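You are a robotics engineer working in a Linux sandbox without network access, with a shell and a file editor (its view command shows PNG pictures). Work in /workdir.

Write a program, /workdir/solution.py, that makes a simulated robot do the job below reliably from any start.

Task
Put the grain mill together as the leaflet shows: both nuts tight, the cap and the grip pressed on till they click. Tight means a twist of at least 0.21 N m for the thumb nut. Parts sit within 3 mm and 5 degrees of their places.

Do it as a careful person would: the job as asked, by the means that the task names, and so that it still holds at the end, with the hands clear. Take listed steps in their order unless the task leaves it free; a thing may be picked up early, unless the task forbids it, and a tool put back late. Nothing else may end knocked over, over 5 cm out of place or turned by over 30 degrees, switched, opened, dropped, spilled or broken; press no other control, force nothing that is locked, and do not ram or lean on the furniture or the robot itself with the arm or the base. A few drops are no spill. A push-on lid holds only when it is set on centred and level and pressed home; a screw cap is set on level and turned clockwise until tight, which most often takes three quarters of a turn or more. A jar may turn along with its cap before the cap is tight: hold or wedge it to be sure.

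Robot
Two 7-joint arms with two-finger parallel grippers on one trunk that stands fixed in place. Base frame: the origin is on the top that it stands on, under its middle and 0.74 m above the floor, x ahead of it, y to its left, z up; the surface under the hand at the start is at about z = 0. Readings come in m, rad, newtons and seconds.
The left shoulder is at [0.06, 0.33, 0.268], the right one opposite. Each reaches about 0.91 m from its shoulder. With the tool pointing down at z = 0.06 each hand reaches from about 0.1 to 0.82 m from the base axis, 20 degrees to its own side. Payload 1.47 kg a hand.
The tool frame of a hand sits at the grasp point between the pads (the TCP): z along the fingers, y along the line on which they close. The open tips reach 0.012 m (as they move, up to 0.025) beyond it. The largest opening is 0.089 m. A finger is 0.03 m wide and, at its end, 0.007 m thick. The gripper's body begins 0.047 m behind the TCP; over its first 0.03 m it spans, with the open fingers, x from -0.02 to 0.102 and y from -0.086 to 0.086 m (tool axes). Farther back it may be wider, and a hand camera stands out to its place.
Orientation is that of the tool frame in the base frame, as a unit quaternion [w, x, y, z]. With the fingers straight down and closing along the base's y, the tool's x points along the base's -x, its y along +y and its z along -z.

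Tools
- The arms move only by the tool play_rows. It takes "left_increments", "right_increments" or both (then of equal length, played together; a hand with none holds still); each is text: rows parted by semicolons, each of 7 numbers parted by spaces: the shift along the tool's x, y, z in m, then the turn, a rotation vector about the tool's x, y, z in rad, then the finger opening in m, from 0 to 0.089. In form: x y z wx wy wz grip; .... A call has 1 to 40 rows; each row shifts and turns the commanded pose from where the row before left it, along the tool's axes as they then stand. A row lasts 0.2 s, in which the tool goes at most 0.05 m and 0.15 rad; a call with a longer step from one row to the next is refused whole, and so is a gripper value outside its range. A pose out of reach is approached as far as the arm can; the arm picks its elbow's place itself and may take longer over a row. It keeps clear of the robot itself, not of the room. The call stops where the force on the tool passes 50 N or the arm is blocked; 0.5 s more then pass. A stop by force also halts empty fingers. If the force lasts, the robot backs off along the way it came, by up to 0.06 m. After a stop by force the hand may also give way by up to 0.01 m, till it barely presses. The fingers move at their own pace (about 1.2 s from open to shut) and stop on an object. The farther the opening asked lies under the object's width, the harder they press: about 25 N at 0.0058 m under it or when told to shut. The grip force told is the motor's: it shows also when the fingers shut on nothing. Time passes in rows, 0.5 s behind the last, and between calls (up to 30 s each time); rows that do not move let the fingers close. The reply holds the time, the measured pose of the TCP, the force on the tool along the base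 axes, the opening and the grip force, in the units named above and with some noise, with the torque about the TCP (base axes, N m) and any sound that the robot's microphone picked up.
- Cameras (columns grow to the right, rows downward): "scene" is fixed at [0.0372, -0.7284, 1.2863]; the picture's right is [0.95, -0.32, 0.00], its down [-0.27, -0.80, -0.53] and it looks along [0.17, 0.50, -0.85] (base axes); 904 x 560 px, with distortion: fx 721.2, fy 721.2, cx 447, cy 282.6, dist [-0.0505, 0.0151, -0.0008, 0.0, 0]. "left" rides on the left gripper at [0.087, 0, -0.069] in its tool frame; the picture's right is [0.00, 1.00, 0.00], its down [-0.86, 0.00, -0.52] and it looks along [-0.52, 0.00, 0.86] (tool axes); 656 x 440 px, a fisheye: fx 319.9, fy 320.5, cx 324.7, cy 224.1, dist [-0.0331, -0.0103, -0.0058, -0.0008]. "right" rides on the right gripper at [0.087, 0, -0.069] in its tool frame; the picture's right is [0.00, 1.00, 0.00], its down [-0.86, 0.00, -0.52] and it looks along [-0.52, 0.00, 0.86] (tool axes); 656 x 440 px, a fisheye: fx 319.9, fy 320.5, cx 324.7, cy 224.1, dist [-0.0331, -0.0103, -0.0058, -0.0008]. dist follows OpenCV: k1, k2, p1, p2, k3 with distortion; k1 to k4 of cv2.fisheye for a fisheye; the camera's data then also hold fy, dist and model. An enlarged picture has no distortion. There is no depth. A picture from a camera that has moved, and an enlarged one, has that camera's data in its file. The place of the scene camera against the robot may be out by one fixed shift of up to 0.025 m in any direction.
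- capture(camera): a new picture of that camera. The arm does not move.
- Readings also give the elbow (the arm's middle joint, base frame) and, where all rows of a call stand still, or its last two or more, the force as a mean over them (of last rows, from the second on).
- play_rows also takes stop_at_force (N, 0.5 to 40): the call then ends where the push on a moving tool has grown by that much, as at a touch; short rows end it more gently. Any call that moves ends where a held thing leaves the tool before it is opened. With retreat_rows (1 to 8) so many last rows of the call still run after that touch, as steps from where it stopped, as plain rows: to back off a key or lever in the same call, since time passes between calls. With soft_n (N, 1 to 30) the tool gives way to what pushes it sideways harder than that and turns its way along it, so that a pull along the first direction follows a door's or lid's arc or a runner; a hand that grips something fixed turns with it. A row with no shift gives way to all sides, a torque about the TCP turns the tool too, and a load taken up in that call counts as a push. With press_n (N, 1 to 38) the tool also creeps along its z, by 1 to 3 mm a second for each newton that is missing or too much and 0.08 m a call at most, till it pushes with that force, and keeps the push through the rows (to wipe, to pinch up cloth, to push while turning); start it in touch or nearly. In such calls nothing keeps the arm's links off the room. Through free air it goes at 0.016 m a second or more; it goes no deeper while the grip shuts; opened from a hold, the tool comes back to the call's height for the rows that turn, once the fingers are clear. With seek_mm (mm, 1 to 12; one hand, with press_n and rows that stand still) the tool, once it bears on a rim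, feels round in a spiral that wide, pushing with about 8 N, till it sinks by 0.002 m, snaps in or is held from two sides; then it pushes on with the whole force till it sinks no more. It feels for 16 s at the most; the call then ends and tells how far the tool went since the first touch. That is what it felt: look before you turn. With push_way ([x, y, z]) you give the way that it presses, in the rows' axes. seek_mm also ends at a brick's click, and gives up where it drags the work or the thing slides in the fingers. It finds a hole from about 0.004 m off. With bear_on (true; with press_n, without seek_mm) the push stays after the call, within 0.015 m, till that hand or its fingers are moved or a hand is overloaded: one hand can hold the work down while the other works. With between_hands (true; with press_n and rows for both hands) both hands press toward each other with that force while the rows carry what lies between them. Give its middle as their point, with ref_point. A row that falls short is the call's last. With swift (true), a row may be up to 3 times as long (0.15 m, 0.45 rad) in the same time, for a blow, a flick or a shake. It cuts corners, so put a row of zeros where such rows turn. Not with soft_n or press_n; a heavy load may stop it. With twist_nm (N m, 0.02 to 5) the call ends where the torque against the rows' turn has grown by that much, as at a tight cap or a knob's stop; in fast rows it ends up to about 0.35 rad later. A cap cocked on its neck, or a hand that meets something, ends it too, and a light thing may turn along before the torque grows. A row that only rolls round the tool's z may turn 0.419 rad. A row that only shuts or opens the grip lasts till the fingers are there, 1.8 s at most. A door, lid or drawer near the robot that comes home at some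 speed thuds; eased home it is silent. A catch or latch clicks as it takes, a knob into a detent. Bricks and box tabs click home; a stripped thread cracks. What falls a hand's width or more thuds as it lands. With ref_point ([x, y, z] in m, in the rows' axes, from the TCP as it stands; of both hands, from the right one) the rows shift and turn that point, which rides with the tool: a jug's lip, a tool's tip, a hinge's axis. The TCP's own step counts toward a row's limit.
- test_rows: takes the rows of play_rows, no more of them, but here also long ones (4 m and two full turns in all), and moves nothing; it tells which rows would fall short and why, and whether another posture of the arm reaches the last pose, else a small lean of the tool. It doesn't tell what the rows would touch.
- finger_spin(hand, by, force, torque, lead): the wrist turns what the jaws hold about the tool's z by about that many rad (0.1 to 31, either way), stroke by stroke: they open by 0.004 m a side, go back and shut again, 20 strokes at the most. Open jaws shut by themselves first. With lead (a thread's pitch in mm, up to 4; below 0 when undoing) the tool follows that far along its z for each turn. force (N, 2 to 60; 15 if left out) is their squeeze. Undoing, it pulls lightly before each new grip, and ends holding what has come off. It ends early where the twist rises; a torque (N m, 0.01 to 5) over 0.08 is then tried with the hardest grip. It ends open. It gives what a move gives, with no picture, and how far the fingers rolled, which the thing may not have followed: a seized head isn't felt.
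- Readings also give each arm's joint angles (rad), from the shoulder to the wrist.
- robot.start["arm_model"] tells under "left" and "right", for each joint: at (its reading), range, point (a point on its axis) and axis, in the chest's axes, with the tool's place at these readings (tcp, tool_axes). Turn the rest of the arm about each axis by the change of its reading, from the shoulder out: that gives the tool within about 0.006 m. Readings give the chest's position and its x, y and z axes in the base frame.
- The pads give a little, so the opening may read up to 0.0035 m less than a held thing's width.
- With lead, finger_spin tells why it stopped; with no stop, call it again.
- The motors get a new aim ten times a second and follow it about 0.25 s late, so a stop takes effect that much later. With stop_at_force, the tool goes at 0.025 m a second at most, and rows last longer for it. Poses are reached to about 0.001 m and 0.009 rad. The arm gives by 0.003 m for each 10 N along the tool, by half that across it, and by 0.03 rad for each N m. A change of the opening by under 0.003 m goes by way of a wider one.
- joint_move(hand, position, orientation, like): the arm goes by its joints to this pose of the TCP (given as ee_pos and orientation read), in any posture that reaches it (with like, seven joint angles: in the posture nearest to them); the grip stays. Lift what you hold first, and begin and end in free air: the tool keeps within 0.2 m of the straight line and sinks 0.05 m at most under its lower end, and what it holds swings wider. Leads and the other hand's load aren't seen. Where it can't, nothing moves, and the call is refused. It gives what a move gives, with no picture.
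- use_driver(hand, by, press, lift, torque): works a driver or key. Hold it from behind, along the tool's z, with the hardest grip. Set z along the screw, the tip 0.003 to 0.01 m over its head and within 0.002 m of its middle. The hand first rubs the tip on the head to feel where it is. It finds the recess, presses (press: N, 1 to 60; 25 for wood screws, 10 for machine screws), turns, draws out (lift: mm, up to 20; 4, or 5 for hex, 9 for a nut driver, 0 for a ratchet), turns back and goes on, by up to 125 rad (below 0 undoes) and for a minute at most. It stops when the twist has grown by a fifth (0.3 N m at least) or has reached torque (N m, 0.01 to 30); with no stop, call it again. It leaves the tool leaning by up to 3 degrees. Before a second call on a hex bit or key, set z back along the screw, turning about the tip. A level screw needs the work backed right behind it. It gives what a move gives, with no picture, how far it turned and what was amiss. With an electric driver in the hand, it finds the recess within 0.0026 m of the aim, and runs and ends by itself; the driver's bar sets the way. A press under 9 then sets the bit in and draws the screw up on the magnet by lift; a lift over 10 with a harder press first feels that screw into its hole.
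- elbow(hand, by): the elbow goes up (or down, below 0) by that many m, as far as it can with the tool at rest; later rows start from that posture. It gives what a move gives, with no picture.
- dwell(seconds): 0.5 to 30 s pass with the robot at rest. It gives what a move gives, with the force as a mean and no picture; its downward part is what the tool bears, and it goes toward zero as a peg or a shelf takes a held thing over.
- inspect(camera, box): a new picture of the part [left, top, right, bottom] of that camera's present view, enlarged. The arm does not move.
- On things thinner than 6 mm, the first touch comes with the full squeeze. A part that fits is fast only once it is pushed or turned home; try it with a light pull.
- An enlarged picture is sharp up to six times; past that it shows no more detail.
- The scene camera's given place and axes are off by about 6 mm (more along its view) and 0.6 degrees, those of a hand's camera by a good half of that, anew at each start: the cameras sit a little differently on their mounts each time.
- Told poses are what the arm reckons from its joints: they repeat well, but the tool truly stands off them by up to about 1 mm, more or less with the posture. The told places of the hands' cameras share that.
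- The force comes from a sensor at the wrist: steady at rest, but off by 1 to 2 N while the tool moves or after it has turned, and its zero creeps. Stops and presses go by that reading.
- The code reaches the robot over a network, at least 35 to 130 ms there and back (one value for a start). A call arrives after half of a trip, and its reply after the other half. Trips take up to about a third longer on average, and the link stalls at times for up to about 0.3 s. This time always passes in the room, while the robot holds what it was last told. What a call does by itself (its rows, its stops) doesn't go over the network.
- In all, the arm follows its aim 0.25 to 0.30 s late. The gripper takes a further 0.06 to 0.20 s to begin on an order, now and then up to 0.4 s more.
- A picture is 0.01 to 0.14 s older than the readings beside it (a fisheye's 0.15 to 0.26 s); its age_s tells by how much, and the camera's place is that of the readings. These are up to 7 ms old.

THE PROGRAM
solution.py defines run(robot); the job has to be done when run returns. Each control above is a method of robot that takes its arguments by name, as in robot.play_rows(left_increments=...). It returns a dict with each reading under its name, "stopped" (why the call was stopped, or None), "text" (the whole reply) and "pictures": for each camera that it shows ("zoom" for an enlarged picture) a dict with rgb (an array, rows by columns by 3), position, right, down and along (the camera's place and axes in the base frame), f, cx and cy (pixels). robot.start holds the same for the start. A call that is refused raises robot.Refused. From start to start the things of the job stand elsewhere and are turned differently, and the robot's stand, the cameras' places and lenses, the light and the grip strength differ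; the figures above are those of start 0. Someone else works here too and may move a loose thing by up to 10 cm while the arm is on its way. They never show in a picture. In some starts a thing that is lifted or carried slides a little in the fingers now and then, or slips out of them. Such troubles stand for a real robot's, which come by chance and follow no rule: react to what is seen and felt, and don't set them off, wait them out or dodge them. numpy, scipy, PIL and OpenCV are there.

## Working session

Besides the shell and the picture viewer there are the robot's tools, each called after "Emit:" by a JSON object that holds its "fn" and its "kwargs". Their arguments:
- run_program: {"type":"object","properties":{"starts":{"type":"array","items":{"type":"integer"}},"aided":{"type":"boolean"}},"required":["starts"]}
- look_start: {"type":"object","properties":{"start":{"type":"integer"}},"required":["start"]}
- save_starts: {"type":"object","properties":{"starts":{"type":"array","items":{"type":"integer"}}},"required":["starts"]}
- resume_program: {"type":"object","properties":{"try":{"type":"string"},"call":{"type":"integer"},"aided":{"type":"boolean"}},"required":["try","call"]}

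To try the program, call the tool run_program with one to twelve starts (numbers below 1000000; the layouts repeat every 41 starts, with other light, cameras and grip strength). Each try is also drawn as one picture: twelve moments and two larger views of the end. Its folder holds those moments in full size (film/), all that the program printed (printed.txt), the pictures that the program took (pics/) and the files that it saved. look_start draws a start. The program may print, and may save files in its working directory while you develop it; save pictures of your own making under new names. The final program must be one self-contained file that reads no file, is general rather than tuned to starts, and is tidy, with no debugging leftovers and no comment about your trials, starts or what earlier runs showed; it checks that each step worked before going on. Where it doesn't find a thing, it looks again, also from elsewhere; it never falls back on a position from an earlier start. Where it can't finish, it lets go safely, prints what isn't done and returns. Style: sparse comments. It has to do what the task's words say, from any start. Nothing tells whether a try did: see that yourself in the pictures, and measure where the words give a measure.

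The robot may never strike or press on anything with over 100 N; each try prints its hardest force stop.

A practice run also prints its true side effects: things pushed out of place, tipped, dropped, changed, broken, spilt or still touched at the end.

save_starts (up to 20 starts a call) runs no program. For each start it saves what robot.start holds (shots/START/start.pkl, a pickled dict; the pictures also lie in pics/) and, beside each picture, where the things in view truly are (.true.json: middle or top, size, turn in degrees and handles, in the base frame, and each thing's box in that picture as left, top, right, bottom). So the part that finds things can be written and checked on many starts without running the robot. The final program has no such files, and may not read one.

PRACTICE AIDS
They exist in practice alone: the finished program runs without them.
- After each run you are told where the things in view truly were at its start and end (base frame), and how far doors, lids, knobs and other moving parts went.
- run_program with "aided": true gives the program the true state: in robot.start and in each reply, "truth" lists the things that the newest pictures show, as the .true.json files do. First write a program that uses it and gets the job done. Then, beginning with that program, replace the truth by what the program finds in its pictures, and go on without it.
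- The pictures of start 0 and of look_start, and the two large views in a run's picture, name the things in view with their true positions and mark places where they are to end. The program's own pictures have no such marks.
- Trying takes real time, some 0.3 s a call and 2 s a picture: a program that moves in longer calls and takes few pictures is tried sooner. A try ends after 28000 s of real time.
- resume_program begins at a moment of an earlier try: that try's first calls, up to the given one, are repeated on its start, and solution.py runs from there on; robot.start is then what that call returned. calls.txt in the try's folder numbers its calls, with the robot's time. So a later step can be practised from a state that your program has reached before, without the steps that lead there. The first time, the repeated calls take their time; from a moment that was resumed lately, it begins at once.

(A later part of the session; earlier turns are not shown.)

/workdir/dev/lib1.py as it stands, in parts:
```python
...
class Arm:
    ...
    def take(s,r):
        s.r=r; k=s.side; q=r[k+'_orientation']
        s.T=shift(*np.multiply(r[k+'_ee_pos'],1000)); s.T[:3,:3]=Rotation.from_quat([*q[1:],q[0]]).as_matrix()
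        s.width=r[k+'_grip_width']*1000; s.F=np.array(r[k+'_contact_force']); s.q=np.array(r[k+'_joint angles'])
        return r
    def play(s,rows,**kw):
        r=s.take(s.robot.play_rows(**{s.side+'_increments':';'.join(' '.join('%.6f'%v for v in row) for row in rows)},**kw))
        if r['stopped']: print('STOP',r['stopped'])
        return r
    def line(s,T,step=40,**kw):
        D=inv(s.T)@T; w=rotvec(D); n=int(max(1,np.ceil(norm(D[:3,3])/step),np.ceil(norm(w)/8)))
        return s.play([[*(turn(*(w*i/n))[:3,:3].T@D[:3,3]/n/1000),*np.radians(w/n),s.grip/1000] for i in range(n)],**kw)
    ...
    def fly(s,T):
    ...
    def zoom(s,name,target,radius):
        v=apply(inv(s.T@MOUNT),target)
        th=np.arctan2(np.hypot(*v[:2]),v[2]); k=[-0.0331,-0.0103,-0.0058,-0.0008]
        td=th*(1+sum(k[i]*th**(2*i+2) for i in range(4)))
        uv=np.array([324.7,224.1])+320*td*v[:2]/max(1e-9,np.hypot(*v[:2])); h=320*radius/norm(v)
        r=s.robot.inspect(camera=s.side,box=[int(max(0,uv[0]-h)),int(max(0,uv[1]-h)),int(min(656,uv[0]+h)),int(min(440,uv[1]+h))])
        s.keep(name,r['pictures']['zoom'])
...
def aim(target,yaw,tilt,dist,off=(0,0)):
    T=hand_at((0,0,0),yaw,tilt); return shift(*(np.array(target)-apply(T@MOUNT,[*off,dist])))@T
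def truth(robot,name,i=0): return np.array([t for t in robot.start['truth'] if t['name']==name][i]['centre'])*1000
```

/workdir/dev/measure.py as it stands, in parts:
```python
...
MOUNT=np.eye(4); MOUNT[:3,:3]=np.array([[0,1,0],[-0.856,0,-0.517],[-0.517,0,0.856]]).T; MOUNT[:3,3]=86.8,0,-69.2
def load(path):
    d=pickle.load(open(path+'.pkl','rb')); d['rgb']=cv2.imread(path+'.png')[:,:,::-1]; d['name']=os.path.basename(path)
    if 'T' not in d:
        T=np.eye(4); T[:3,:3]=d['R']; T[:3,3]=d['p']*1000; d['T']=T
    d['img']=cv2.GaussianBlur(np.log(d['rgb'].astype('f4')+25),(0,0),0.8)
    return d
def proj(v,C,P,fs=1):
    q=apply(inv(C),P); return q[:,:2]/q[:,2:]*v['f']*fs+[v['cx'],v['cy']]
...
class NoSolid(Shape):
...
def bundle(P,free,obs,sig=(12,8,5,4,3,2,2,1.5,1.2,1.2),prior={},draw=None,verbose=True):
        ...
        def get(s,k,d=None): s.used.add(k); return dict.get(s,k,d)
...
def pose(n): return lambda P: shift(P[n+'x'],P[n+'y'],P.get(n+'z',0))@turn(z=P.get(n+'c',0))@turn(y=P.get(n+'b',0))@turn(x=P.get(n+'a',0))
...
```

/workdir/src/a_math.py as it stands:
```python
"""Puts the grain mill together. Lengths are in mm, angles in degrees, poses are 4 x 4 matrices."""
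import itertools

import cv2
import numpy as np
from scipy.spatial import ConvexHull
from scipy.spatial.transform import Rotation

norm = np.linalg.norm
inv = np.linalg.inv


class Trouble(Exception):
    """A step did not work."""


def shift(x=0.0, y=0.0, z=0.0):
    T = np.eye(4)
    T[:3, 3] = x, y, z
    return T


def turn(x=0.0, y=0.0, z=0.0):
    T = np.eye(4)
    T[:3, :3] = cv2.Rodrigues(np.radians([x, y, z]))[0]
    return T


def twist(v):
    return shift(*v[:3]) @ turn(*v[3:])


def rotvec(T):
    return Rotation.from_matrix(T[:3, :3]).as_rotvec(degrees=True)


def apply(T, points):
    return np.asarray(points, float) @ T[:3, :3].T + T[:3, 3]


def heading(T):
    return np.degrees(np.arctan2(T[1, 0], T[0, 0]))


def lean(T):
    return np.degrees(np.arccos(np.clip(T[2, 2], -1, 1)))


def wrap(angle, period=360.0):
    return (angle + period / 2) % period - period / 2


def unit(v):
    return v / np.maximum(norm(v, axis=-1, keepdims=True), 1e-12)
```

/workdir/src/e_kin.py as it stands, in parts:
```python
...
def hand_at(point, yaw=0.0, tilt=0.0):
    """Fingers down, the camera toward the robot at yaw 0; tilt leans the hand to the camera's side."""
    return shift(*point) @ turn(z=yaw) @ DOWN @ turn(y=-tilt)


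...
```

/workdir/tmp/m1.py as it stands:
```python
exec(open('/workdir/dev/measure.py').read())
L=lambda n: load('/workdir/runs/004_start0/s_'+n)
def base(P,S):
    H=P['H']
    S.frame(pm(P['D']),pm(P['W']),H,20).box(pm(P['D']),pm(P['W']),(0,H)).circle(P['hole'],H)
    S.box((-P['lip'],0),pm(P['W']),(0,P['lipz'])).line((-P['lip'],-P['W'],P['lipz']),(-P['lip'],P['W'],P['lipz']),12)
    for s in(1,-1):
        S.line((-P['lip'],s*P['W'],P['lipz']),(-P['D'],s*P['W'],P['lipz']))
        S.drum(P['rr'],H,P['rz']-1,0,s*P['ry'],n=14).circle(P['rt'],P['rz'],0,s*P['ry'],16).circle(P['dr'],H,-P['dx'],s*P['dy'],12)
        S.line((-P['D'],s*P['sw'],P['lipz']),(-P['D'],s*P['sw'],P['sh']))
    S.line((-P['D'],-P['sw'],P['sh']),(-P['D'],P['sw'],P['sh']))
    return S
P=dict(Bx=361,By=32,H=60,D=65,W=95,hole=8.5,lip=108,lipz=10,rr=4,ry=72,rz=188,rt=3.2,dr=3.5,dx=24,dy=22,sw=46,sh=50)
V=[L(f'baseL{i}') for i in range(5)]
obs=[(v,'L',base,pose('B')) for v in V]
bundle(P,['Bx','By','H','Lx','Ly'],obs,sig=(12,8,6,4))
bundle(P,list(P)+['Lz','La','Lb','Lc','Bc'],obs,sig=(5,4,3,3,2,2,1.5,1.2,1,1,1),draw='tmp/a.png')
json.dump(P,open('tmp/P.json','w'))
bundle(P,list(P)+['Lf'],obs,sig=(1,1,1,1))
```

View /workdir/tmp/a.png

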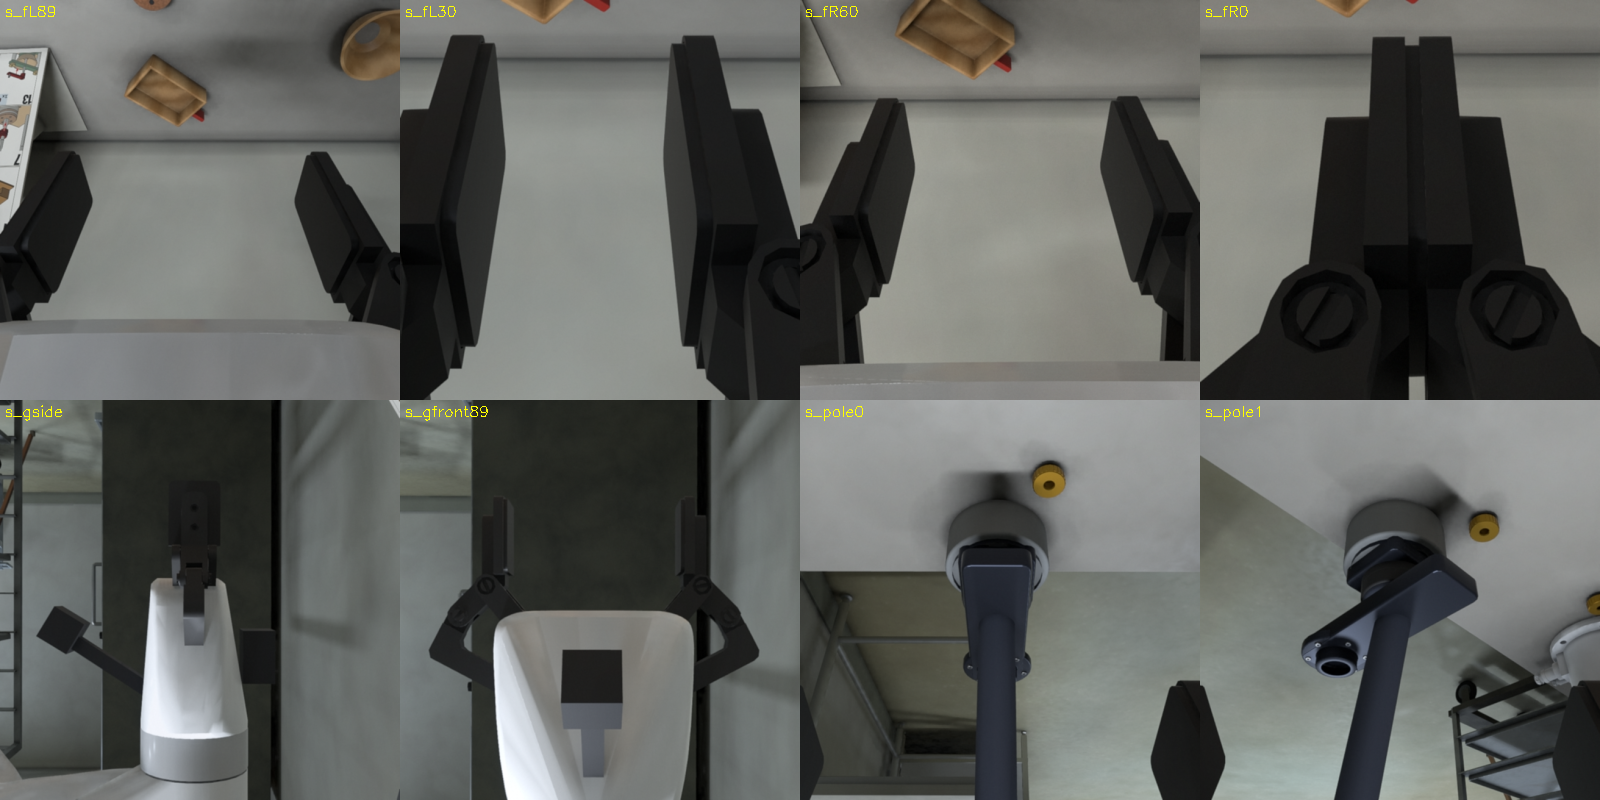

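```bash
cd /workdir; cat > tmp/m2.py <<'E'
src=open('tmp/m1.py').read(); exec(src[:src.index('P=dict')])
L5=lambda n: load('/workdir/runs/005_start0/s_'+n)
P=dict(Bx=359,By=34.6,H=61,D=65,W=95,hole=8.1,lip=101,lipz=4,rr=3.9,ry=72.3,rz=187,rt=3.0,dr=3.1,dx=23.5,dy=22,sw=42,sh=47,Lx=2.8,Ly=1,Lz=0,La=-.2,Lb=.2,Lc=-.16)
VL=[L5(f'bL{i}') for i in range(10)]; VR=[L5(f'bR{i}') for i in range(10)]
oL=[(v,'L',base,pose('B')) for v in VL]; oR=[(v,'R',base,pose('B')) for v in VR]
bundle(P,list(P),oL,sig=(6,5,4,3,2,2,1.5,1.2,1))
bundle(P,['R'+k for k in 'xyzabc'],oR,sig=(16,16,12,12,8,8,6,5,4,3,2,2))
bundle(P,list(P)+['Bc'],oL+oR,sig=(3,2,2,1.5,1.2,1,1))
ex=[v['name']+k for v in VL+VR for k in 'xyzabc']
bundle(P,list(P)+ex+['Lf','Rf'],oL+oR,sig=(2,1.5,1.2,1),prior={k:(1.5 if k[-1] in 'xyz' else 0.3) for k in ex},verbose=False)
print({k:round(float(v),2) for k,v in P.items() if k not in ex})
for v in VL+VR: print(v['name'],np.array([P[v['name']+k] for k in 'xyzabc']),v['T'][:3,:3]@[P[v['name']+k] for k in 'xyz'])
json.dump({k:v for k,v in P.items() if k not in ex},open('tmp/P.json','w'))
E
python3 tmp/m2.py; cat >> dev/measure.py <<'E'
def cam(v,P,k=None):
    k=k or v['side'][0].upper(); return v['T']@MOUNT@twist([P.get(k+c,0) for c in 'xyzabc'])
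def rect(v,P,X,us,vs,res,grid=10,gain=1):
    # picture resampled on the plane z=0 of frame X; u to the right, v up
    U,V=np.meshgrid(np.arange(*us,res),np.arange(vs[1],vs[0],-res)); uv=proj(v,cam(v,P),apply(X,np.c_[U.ravel(),V.ravel(),U.ravel()*0])).reshape(*U.shape,2).astype('f4')
    im=cv2.remap(np.ascontiguousarray(v['rgb'][:,:,::-1]),uv,None,cv2.INTER_CUBIC); im=(255*(im/255.)**(1/gain)).astype('u1'); ov=im.copy()
    for u in range(int(np.ceil(us[0]/grid))*grid,us[1],grid):
        x=round((u-us[0])/res); cv2.line(ov,(x,0),(x,9999),(0,255,255),1)
    for w in range(int(np.ceil(vs[0]/grid))*grid,vs[1],grid):
        y=round((vs[1]-w)/res); cv2.line(ov,(0,y),(9999,y),(0,255,255),1)
    im=cv2.addWeighted(im,0.8,ov,0.2,0); g2=grid*(2 if grid/res<36 else 1)
    for u in range(int(np.ceil(us[0]/g2))*g2,us[1],g2): cv2.putText(im,str(u),(round((u-us[0])/res)-8,12),0,0.38,(0,255,255),1)
    for w in range(int(np.ceil(vs[0]/g2))*g2,vs[1],g2): cv2.putText(im,str(w),(0,round((vs[1]-w)/res)+4),0,0.38,(0,255,255),1)
    return im
def row(ims):
    H=max(i.shape[0] for i in ims); return np.hstack([np.pad(i,((0,H-i.shape[0]),(0,4),(0,0))) for i in ims])
def plane(u,v):
    T=np.eye(4); T[:3,0]=u; T[:3,1]=v; T[:3,2]=np.cross(u,v); return T
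E
cat > tmp/m3.py <<'E'
exec(open('dev/measure.py').read()); P=json.load(open('tmp/P.json')); exec(open('src/e_kin.py').read())
L5=lambda n: load('/workdir/runs/005_start0/s_'+n)
ims=[rect(L5('gside'),P,hand_at((400,-100,330),0)@plane((1,0,0),(0,0,-1)),(-70,120),(-35,190),0.35,gain=1.8)]
for g in(89,30): ims.append(rect(L5(f'gfront{g}'),P,hand_at((400,-100,330),-90)@plane((0,1,0),(0,0,-1)),(-10,100),(-35,190),0.35,gain=1.8))
ims.append(rect(L5('pole1'),P,plane((1,0,0),(0,0,1)),(-160,120),(-40,300),0.55,grid=20,gain=1.5))
cv2.imwrite('tmp/a.png',row(ims))
E
python3 tmp/m3.py
```

```text
Bx=358.05 By=34.69 H=61.48 D=64.82 W=94.56 hole=8.06 lip=99.63 lipz=6.91 rr=3.83 ry=71.75 rz=187.38 rt=2.93 dr=3.09 dx=23.36 dy=21.97 sw=41.94 sh=47.42 Lx=3.10 Ly=0.74 Lz=2.04 La=-0.22 Lb=0.13 Lc=-0.18
s_bL0 w0.82 rms0.35 | s_bL1 w0.20 rms1.37 | s_bL2 w0.65 rms0.67 | s_bL3 w0.69 rms0.65 | s_bL4 w0.71 rms0.54 | s_bL5 w0.70 rms0.62 | s_bL6 w0.70 rms0.58 | s_bL7 w0.76 rms0.54 | s_bL8 w0.84 rms0.34 | s_bL9 w0.75 rms0.52
Rx=-1.48 Ry=-0.29 Rz=0.61 Ra=0.05 Rb=-0.04 Rc=0.46
s_bR0 w0.82 rms0.61 | s_bR1 w0.74 rms1.04 | s_bR2 w0.80 rms0.78 | s_bR3 w0.76 rms1.01 | s_bR4 w0.80 rms0.80 | s_bR5 w0.84 rms0.89 | s_bR6 w0.81 rms0.85 | s_bR7 w0.88 rms0.41 | s_bR8 w0.83 rms0.69 | s_bR9 w0.83 rms0.82
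Bx=358.00 By=34.82 H=61.83 D=65.02 W=94.84 hole=8.09 lip=99.92 lipz=7.22 rr=3.84 ry=72.10 rz=187.85 rt=2.97 dr=3.11 dx=23.48 dy=22.04 sw=42.08 sh=47.30 Lx=3.26 Ly=0.58 Lz=0.71 La=-0.29 Lb=0.10 Lc=-0.10 Rx=-1.58 Ry=-0.22 Rz=-0.60 Ra=0.03 Rb=-0.02 Rc=0.54 Bc=-0.10
s_bL0 w0.82 rms0.36 | s_bL1 w0.29 rms1.26 | s_bL2 w0.63 rms0.69 | s_bL3 w0.57 rms0.83 | s_bL4 w0.74 rms0.47 | s_bL5 w0.67 rms0.71 | s_bL6 w0.67 rms0.63 | s_bL7 w0.79 rms0.47 | s_bL8 w0.82 rms0.41 | s_bL9 w0.66 rms0.65 | s_bR0 w0.78 rms0.37 | s_bR1 w0.61 rms0.73 | s_bR2 w0.58 rms0.81 | s_bR3 w0.70 rms0.60 | s_bR4 w0.70 rms0.57 | s_bR5 w0.82 rms0.44 | s_bR6 w0.73 rms0.58 | s_bR7 w0.81 rms0.41 | s_bR8 w0.79 rms0.44 | s_bR9 w0.77 rms0.48
{'Bx': 358.07, 'By': 34.81, 'H': 61.49, 'D': 64.98, 'W': 94.77, 'hole': 8.09, 'lip': 99.77, 'lipz': 6.83, 'rr': 3.84, 'ry': 71.99, 'rz': 187.56, 'rt': 2.95, 'dr': 3.11, 'dx': 23.4, 'dy': 22.02, 'sw': 42.03, 'sh': 47.91, 'Lx': 2.91, 'Ly': 0.87, 'Lz': 1.61, 'La': -0.22, 'Lb': 0.17, 'Lc': -0.18, 'Rx': -1.59, 'Ry': -0.07, 'Rz': 0.66, 'Ra': 0.09, 'Rb': -0.02, 'Rc': 0.51, 'Bc': -0.04, 'Lf': -0.12, 'Rf': -0.14}
s_bL0 [-0.1  -0.02 -0.14 -0.02  0.04  0.05] [ 0.1  -0.02  0.14]
s_bL1 [ 0.01 -0.26 -0.37  0.1  -0.09  0.07] [-0.01 -0.26  0.37]
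s_bL2 [-0.02 -0.04  0.04 -0.03  0.06  0.05] [ 0.02 -0.04 -0.04]
s_bL3 [-0.01  0.41 -0.32 -0.04 -0.01 -0.02] [0.01 0.41 0.32]
s_bL4 [ 0.14  0.    0.33  0.   -0.05 -0.13] [-0.   -0.14 -0.33]
s_bL5 [-0.08 -0.17  0.1   0.04  0.12  0.01] [-0.08  0.17 -0.1 ]
s_bL6 [ 0.   -0.15  0.4   0.04  0.01 -0.1 ] [-0.15  0.   -0.4 ]
s_bL7 [ 0.2  -0.18 -0.24 -0.1  -0.02  0.01] [0.04 0.18 0.31]
s_bL8 [ 0.04  0.13  0.14  0.01 -0.02  0.08] [-0.1   0.13 -0.1 ]
s_bL9 [-0.17  0.28  0.07 -0.   -0.04 -0.02] [0.19 0.28 0.02]
s_bR0 [-0.03 -0.01 -0.27 -0.   -0.02  0.01] [ 0.03 -0.01  0.27]
s_bR1 [-0.35 -0.13  0.11 -0.07 -0.07  0.  ] [ 0.35 -0.13 -0.11]
s_bR2 [-0.22 -0.1  -0.18  0.06  0.08  0.04] [ 0.22 -0.1   0.18]
s_bR3 [ 0.42  0.11  0.43  0.08 -0.06  0.02] [-0.42  0.11 -0.43]
s_bR4 [-0.28  0.01  0.07 -0.01 -0.03 -0.05] [ 0.01 -0.28 -0.07]
s_bR5 [ 0.06  0.11 -0.01 -0.06  0.03  0.05] [ 0.06 -0.11  0.01]
s_bR6 [0.37 0.02 0.15 0.01 0.   0.03] [-0.02 -0.37 -0.15]
s_bR7 [-0.02 -0.09 -0.06  0.    0.04 -0.04] [-0.05  0.09  0.04]
s_bR8 [-0.11 -0.03  0.04 -0.01 -0.08 -0.05] [ 0.07 -0.03 -0.1 ]
s_bR9 [ 0.16  0.12 -0.27 -0.    0.1  -0.02] [-0.28  0.12  0.15]
```

View /workdir/tmp/a.png

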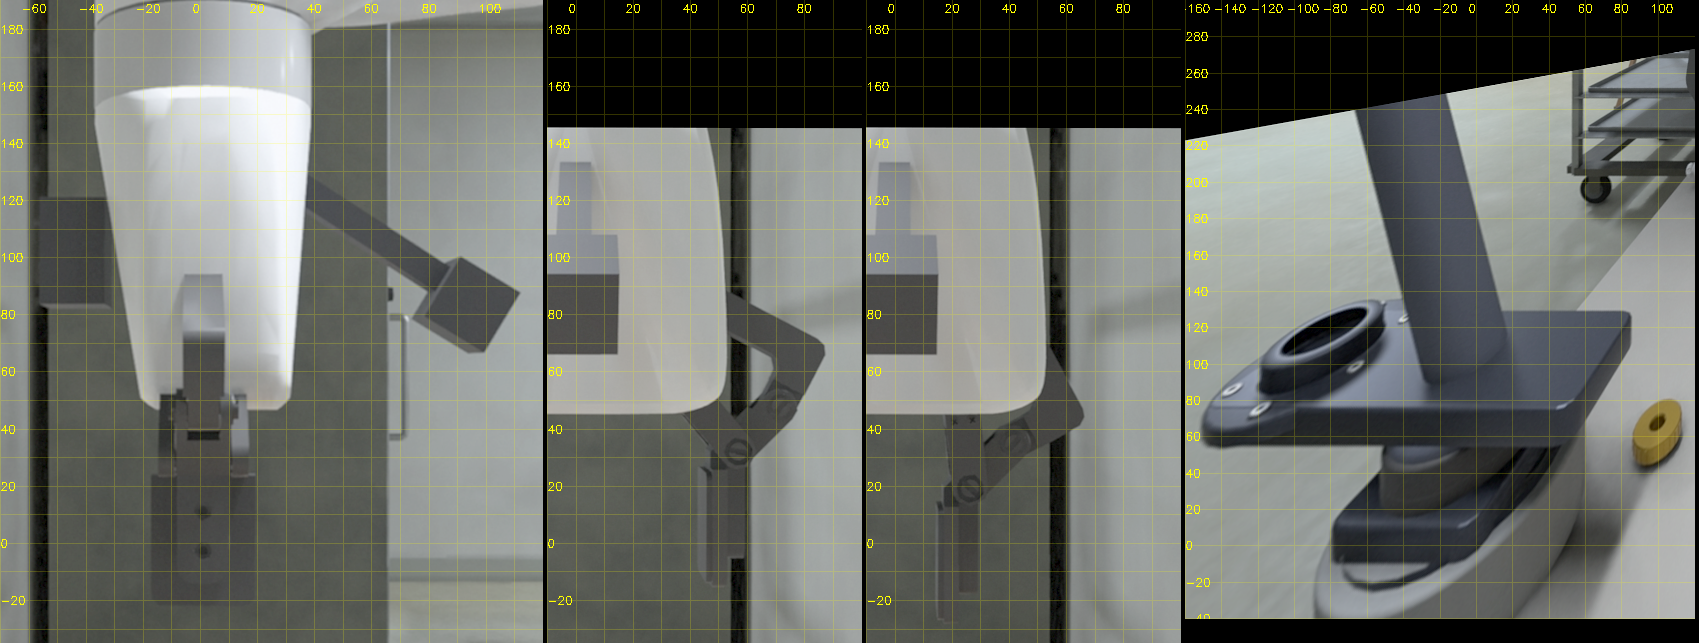

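```bash
cd /workdir; cat > tmp/m3.py <<'E'
exec(open('dev/measure.py').read()); P=json.load(open('tmp/P.json')); exec(open('src/e_kin.py').read())
L=lambda n: load('/workdir/runs/004_start0/s_'+n)
def side(n,xy,us,vs,res,grid=10,gain=1.3):
    v=L(n); c=cam(v,P)[:3,3]; d=unit(np.r_[np.array(xy)-c[:2],0]); print(n,'elev tan',[(z,round((c[2]-z)/norm(np.array(xy)-c[:2]),2)) for z in vs])
    return rect(v,P,shift(*xy)@plane(np.cross(d,[0,0,1]),(0,0,1)),us,vs,res,grid,gain)
ims=[side('spindle0',(405,-146),(-20,20),(-5,175),0.2),side('sptop2',(405,-146),(-10,10),(120,175),0.07,5),side('bush1',(362,209),(-15,15),(-8,34),0.07,5),side('grip1',(531,-230),(-20,20),(-25,75),0.12,5),side('cap1',(388,-424),(-15,15),(-10,30),0.1,5)]
cv2.imwrite('tmp/a.png',row(ims))
def top(n,x,y,z,yaw,us,vs,res,grid=10,X=np.eye(4)): return rect(L(n),P,shift(x,y,z)@turn(z=yaw)@X,us,vs,res,grid,1.2)
a=row([top('rack0',455,-237,8,-96,(-140,140),(-160,40),0.4,20),top('crank0',203,-235,15,-20,(-55,55),(-20,20),0.15,X=turn(y=14)@shift(z=4))])
b=row([top('drawer0',659,154,37,140,(-50,50),(-80,80),0.35),top('bed1',269,247,18,-148,(-32,32),(-32,32),0.15),top('runner0',475,138,20,87,(-32,32),(-32,32),0.15)])
w=max(a.shape[1],b.shape[1]); cv2.imwrite('tmp/b.png',np.vstack([np.pad(i,((0,0),(0,w-i.shape[1]),(0,0))) for i in(a,b)]))
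E
python3 tmp/m3.py
```

```text
spindle0 elev tan [(-5, np.float64(0.89)), (175, np.float64(0.31))]
sptop2 elev tan [(120, np.float64(0.56)), (175, np.float64(0.26))]
bush1 elev tan [(-8, np.float64(0.67)), (34, np.float64(0.48))]
grip1 elev tan [(-25, np.float64(2.32)), (75, np.float64(1.67))]
cap1 elev tan [(-10, np.float64(0.79)), (30, np.float64(0.59))]
```

View /workdir/tmp/a.png

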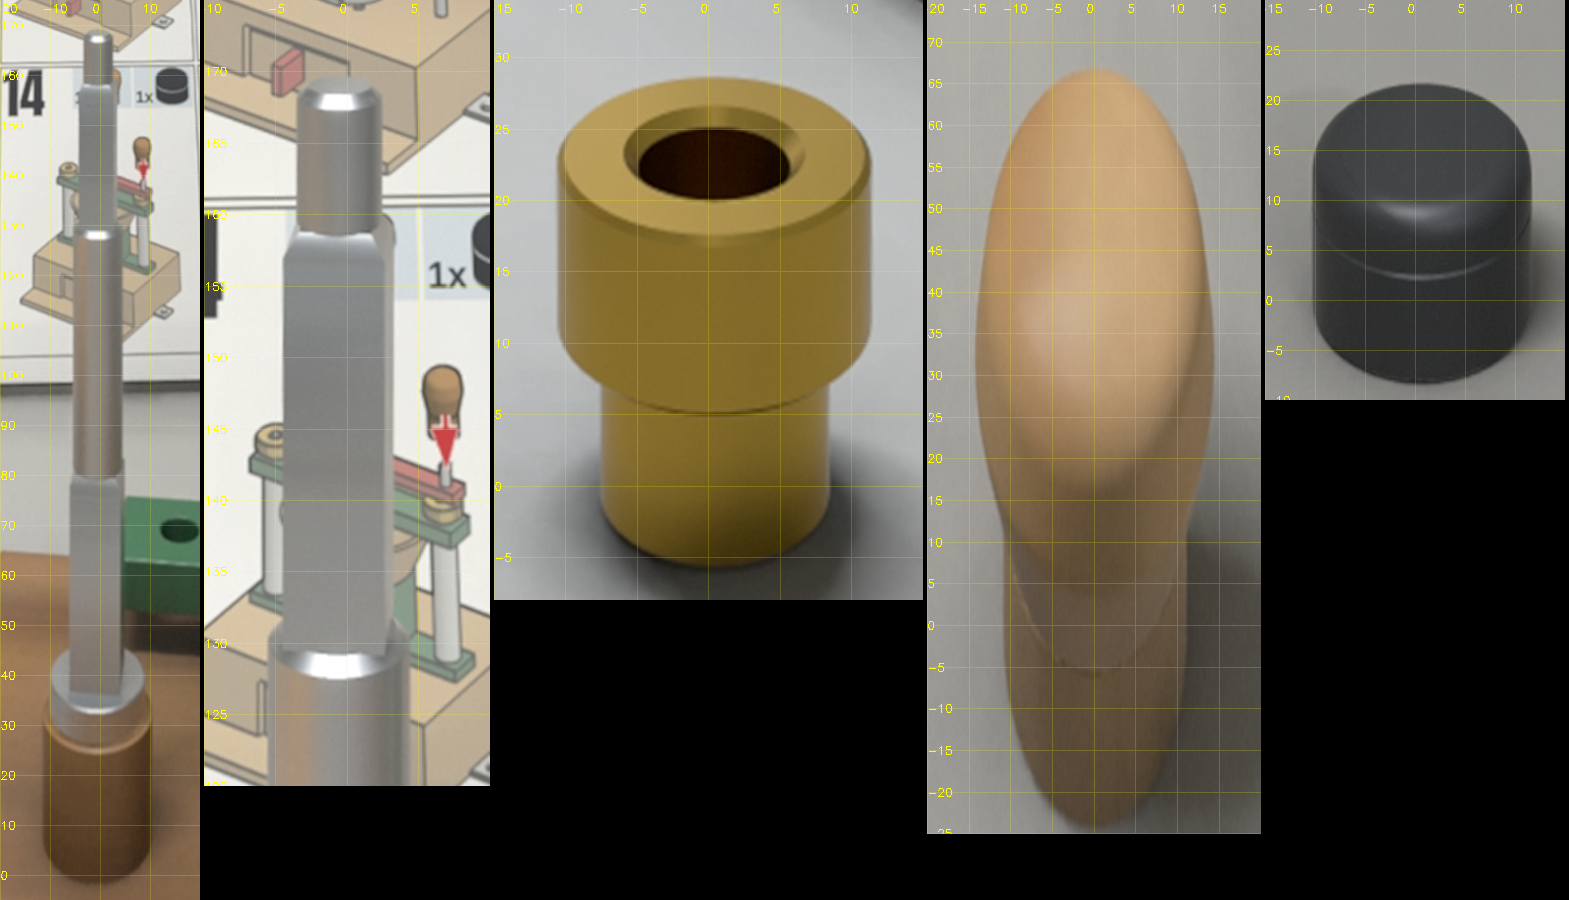

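View /workdir/tmp/b.png

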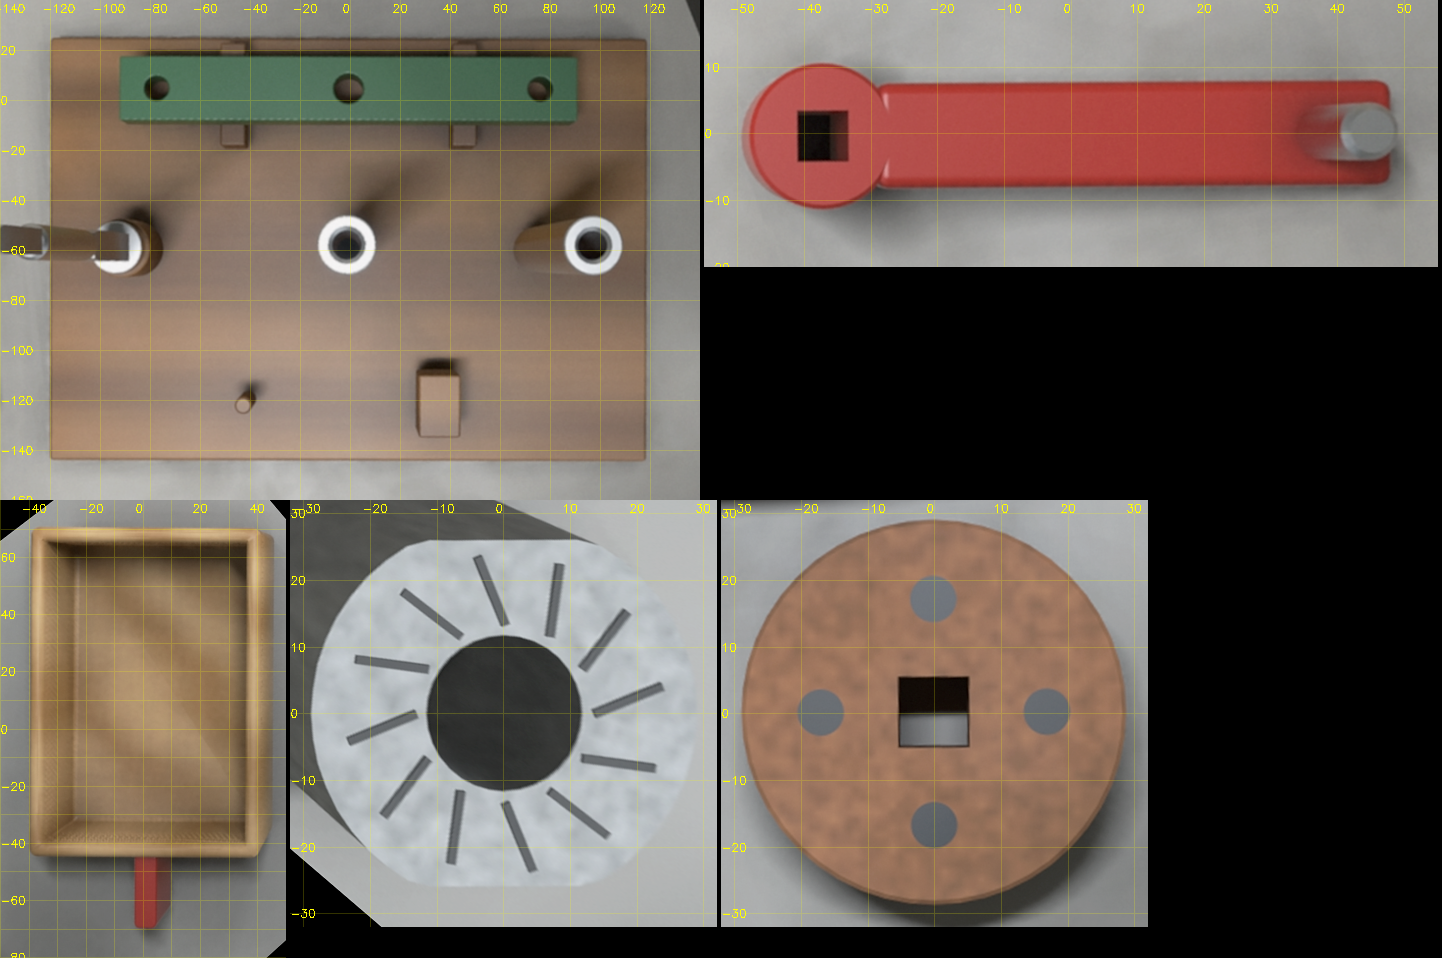

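```bash
cd /workdir; cat src/a_math.py src/e_kin.py dev/lib1.py - > solution.py <<'E'
def run(robot):
    L=Arm(robot,'left'); R=Arm(robot,'right'); B=np.array([358,34.8,60])
    def views(A,name,c,rad,vs):
        for i,(yaw,tilt,dist,off) in enumerate(vs):
            T=aim(c,yaw,tilt,dist,(0,off)); U=T.copy(); U[2,3]=max(U[2,3],270)
            if A.fly(U):
                A.line(T); A.zoom(f'{name}{i}',c,rad); A.line(U)
    views(L,'hopper',truth(robot,'grain hopper'),70,[(20,35,250,40),(90,35,250,40)])
    views(L,'case',truth(robot,'stone case'),95,[(-90,-25,260,0),(90,0,260,0),(180,25,260,0)])
    views(L,'bed',truth(robot,'bed stone'),40,[(-90,0,160,0),(180,0,160,0)])
    views(L,'keys',B,45,[(0,0,260,0),(90,0,260,0)])
    views(L,'slot',B+[-65,0,-30],65,[(-30,25,200,30)])
    L.fly(hand_at((330,330,330),-90))
    views(R,'grip',truth(robot,'crank grip'),35,[(100,35,200,60)])
    views(R,'bridge',truth(robot,'bridge bar'),95,[(0,-10,300,0),(180,0,300,0)])
    views(R,'pillar',truth(robot,'pillar',1),60,[(90,20,220,0),(0,0,220,0)])
    views(R,'spindle',truth(robot,'spindle')+[0,0,20],75,[(0,0,220,0),(90,0,220,0),(180,0,220,0)])
    views(R,'crank',truth(robot,'crank'),60,[(-110,35,200,50)])
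    views(R,'leaf',np.array([650,-200,100]),250,[(80,30,480,0)])
    R.fly(hand_at((330,-200,330),0))
    for name,rowv,kw in(('zero',[0,0,0],{}),('tiny',[0,0,.0002],{}),('2mm',[0,0,.002],{}),('2mm guarded',[0,0,.002],dict(stop_at_force=5))):
        o=[]
        for i in range(6):
            R.play([rowv+[0,0,0,.089]],**kw); o.append(R.T[:3,3]-[330,-200,330])
        print(name,*o)
    R.take(robot.dwell(seconds=2)); print(R.T[:3,3]-[330,-200,330])
E
```

```text
(no output)
```

Emit:
{"fn": "run_program", "kwargs": {"starts": [0], "aided": true}}

```text
start 0: the program ran to its end; ended at 160 s after 107 calls; force stops 0; side effects: none; picture: runs/006_start0/film.png
truly, at the start (base frame, m): meal drawer middle [0.659, 0.154, 0.019], turned 140.0 degrees; bearing bush middle [0.362, 0.209, 0.012], turned 72.0 degrees; bed stone middle [0.269, 0.247, 0.009], turned -148.0 degrees; spindle middle [0.405, -0.146, 0.09], turned -96.0 degrees; runner stone middle [0.475, 0.138, 0.01], turned 87.0 degrees; feed worm middle [0.475, 0.007, 0.011], turned -63.0 degrees; stone case middle [0.279, 0.468, 0.027], turned -35.0 degrees; grain hopper middle [0.547, 0.46, 0.023], turned 159.0 degrees; bridge bar middle [0.455, -0.237, 0.026], turned -96.0 degrees; pillar middle [0.396, -0.23, 0.053], turned -96.0 degrees; pillar middle [0.388, -0.305, 0.053], turned -96.0 degrees; crank middle [0.203, -0.235, 0.015], turned -20.0 degrees; thumb nut middle [0.077, -0.045, 0.008], turned -91.0 degrees; thumb nut middle [0.103, -0.24, 0.008], turned 94.0 degrees; spindle cap middle [0.388, -0.424, 0.008], turned 113.0 degrees; crank grip middle [0.531, -0.23, 0.025], turned 146.0 degrees
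truly, at the end (base frame, m): meal drawer middle [0.659, 0.154, 0.019], turned 140.0 degrees; bearing bush middle [0.362, 0.209, 0.012], turned 72.0 degrees; bed stone middle [0.269, 0.247, 0.009], turned -148.0 degrees; spindle middle [0.405, -0.146, 0.09], turned -96.0 degrees; runner stone middle [0.475, 0.138, 0.01], turned 87.0 degrees; feed worm middle [0.475, 0.007, 0.011], turned -63.0 degrees; stone case middle [0.279, 0.468, 0.027], turned -35.0 degrees; grain hopper middle [0.547, 0.46, 0.023], turned 159.0 degrees; bridge bar middle [0.455, -0.237, 0.026], turned -96.0 degrees; pillar middle [0.396, -0.23, 0.053], turned -96.0 degrees; pillar middle [0.388, -0.305, 0.053], turned -96.0 degrees; crank middle [0.203, -0.235, 0.015], turned -20.0 degrees; thumb nut middle [0.077, -0.045, 0.008], turned -91.0 degrees; thumb nut middle [0.103, -0.24, 0.008], turned 94.0 degrees; spindle cap middle [0.388, -0.424, 0.008], turned 113.0 degrees; crank grip middle [0.531, -0.23, 0.025], turned 146.0 degrees
0.   -0.23] 2.6 3.1 
fly left [310.38  34.8  270.  ] [ 0.88 -0.3  -0.01  2.23 -0.01  1.22 -2.27] dq 0.02 [ 0.32 -0.6  -0.1 ] [0.11 0.   0.  ] 3.9 4.0 
fly left [358.   -12.82 270.  ] [ 0.72 -0.07  0.13  2.    0.01  1.22 -0.72] dq 0.13 [ 0.2  -0.28  0.1 ] [ 0.16 -0.    0.  ] 2.6 3.2 
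fly left [228.16  72.24 270.  ] [ 1.16 -0.92 -0.01  2.76 -0.31  0.97 -2.38] dq 0.01 [-0.16 -0.04 -0.3 ] [ 0.17  0.08 -0.13] 2.7 3.0 
fly left [330. 330. 330.] [ 0.02 -0.72 -0.01  2.36 -0.01  1.5   1.58] dq 0.02 [-0.2 -0.3 -0.4] [ 0.   -0.16  0.16] 5.3 5.7 
fly right [ 547.74 -324.92  270.  ] [-0.21  0.2  -0.05  1.74  0.56  1.5   1.01] dq 0.05 [-0.24 -0.78  0.1 ] [ 0.05 -0.06 -0.06] 72.0 5.0 
fly right [ 420.31 -237.    270.  ] [ 0.83 -0.25 -0.55  2.12 -0.08  1.41 -2.81] dq 0.06 [-0.11 -0.2  -0.3 ] [-0.24  0.1  -0.09] 5.2 4.8 
fly right [ 523.3 -237.   270. ] [ 0.38 -0.01 -0.18  1.93 -0.    1.22  0.2 ] dq 0.18 [0.  0.1 0.4] [-0.11  0.11  0.  ] 4.2 4.0 
fly right [ 388.   -371.06  270.  ] [-0.35 -0.43  0.    2.35  0.34  1.36  1.13] dq 0.01 [-0.5   0.36 -0.1 ] [ 0.03 -0.12 -0.27] 1.9 1.3 
fly right [ 361.06 -305.    270.  ] [ 0.87 -0.77 -0.59  2.44 -0.41  1.39 -2.65] dq 0.01 [-0.06 -0.1   0.2 ] [0.11 0.   0.  ] 5.1 6.0 
fly right [ 378.06 -146.    270.  ] [ 0.53 -0.37 -0.01  2.29 -0.    1.23 -2.61] dq 0.01 [0.14 0.5  0.  ] [ 0.11  0.11 -0.11] 1.7 1.6 
fly right [ 405.   -172.94  270.  ] [ 0.37 -0.33  0.05  2.26  0.02  1.22  1.98] dq 0.06 [ 0.1  -0.26 -0.1 ] [ 0.24 -0.08  0.  ] 6.0 5.3 
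fly right [ 431.94 -146.    270.  ] [ 0.51 -0.2  -0.05  2.14 -0.01  1.21  0.47] dq 0.05 [-0.14  0.5   0.1 ] [-0.11  0.11  0.23] 2.6 2.4 
fly right [ 234.58 -148.23  270.  ] [ 0.93 -0.26  0.03  2.2  -0.15  1.79 -0.26] dq 0.03 [-0.28 -0.07  0.2 ] [ 0.03 -0.15  0.05] 1.8 1.8 
fly right [ 596.07 -505.86  315.22] [-0.52  0.43 -0.01  1.28  0.5   1.62  1.19] dq 0.01 [0.03 0.76 0.28] [ 0.11 -0.15 -0.12] 3.3 2.8 
fly right [ 330. -200.  330.] [ 0.46 -0.62 -0.01  2.3  -0.    1.46 -2.69] dq 0.01 [-0.2 -0.2 -0.4] [ 0.23 -0.11  0.34] 5.2 3.4 
zero [ 0.  -0.1 -0.4] [ 0.  -0.1 -0.4] [-0.1 -0.1 -0.4] [ 0.  -0.1 -0.4] [ 0.  -0.1 -0.4] [-0.1 -0.1 -0.4]
tiny [ 0.  -0.1 -0.4] [-0.1 -0.1 -0.4] [ 0.  -0.1 -0.4] [ 0.  -0.1 -0.4] [ 0.1  0.  -1.5] [ 0.   0.  -1.4]
2mm [ 0.4 -0.2 -3.8] [ 0.4  0.1 -4.9] [ 0.2 -0.2 -6.8] [ 0.2  0.  -8.8] [  0.2  -0.2 -11. ] [  0.    0.  -12.9]
2mm guarded [  0.3  -0.1 -14.9] [  0.3   0.  -16.9] [  0.1   0.  -19.1] [  0.    0.1 -21.1] [  0.   -0.2 -23.3] [  0.1   0.1 -25.2]
[  0.1   0.1 -25.1]
```

```bash
cd /workdir; cat > tmp/m3.py <<'E'
exec(open('dev/measure.py').read()); P=json.load(open('tmp/P.json')); exec(open('src/e_kin.py').read())
L=lambda n: load(('/workdir/runs/004_start0/s_'+n[1:]) if n[0]=='4' else '/workdir/runs/006_start0/s_'+n)
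def side(n,xy,us,vs,res,grid=10,gain=1.3):
    v=L(n); c=cam(v,P)[:3,3]; d=unit(np.r_[np.array(xy)-c[:2],0]); print(n,'elev tan',[(z,round(float((c[2]-z)/norm(np.array(xy)-c[:2])),2)) for z in vs])
    return rect(v,P,shift(*xy)@plane(np.cross(d,[0,0,1]),(0,0,1)),us,vs,res,grid,gain)
def top(n,x,y,z,yaw,us,vs,res,grid=10,X=np.eye(4)): return rect(L(n),P,shift(x,y,z)@turn(z=yaw)@X,us,vs,res,grid,1.3)
a=row([side('hopper0',(547,460),(-60,60),(-25,75),0.25),side('grip0',(531,-230),(-20,20),(-15,60),0.18,5),side('4worm1',(475,7),(-15,15),(-12,35),0.12,5),side('4nut1',(77,-45),(-17,17),(-17,32),0.12,5),top('leaf0',0,-370,0,0,(500,850),(-30,330),0.9,50,X=turn(x=90))])
b=row([top('crank0',203,-235,15,-20,(-55,55),(-32,30),0.17,X=turn(y=14)@shift(y=7.5)@turn(x=90)),top('slot0',358-65,34.8,0,-90,(-60,60),(-5,65),0.2,X=turn(x=90)),top('keys1',358,34.8,62,-90,(-25,25),(-40,40),0.2),top('4drawer2',659,154,0,50,(35,80),(-10,50),0.17,X=shift(y=4)@turn(x=90))])
w=max(a.shape[1],b.shape[1]); cv2.imwrite('tmp/b.png',np.vstack([np.pad(i,((0,0),(0,w-i.shape[1]),(0,0))) for i in(a,b)]))
E
python3 tmp/m3.py
```

```text
hopper0 elev tan [(-25, 0.46), (75, 0.05)]
grip0 elev tan [(-15, 0.32), (60, -0.04)]
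4worm1 elev tan [(-12, 0.96), (35, 0.71)]
4nut1 elev tan [(-17, 1.17), (32, 0.83)]
```

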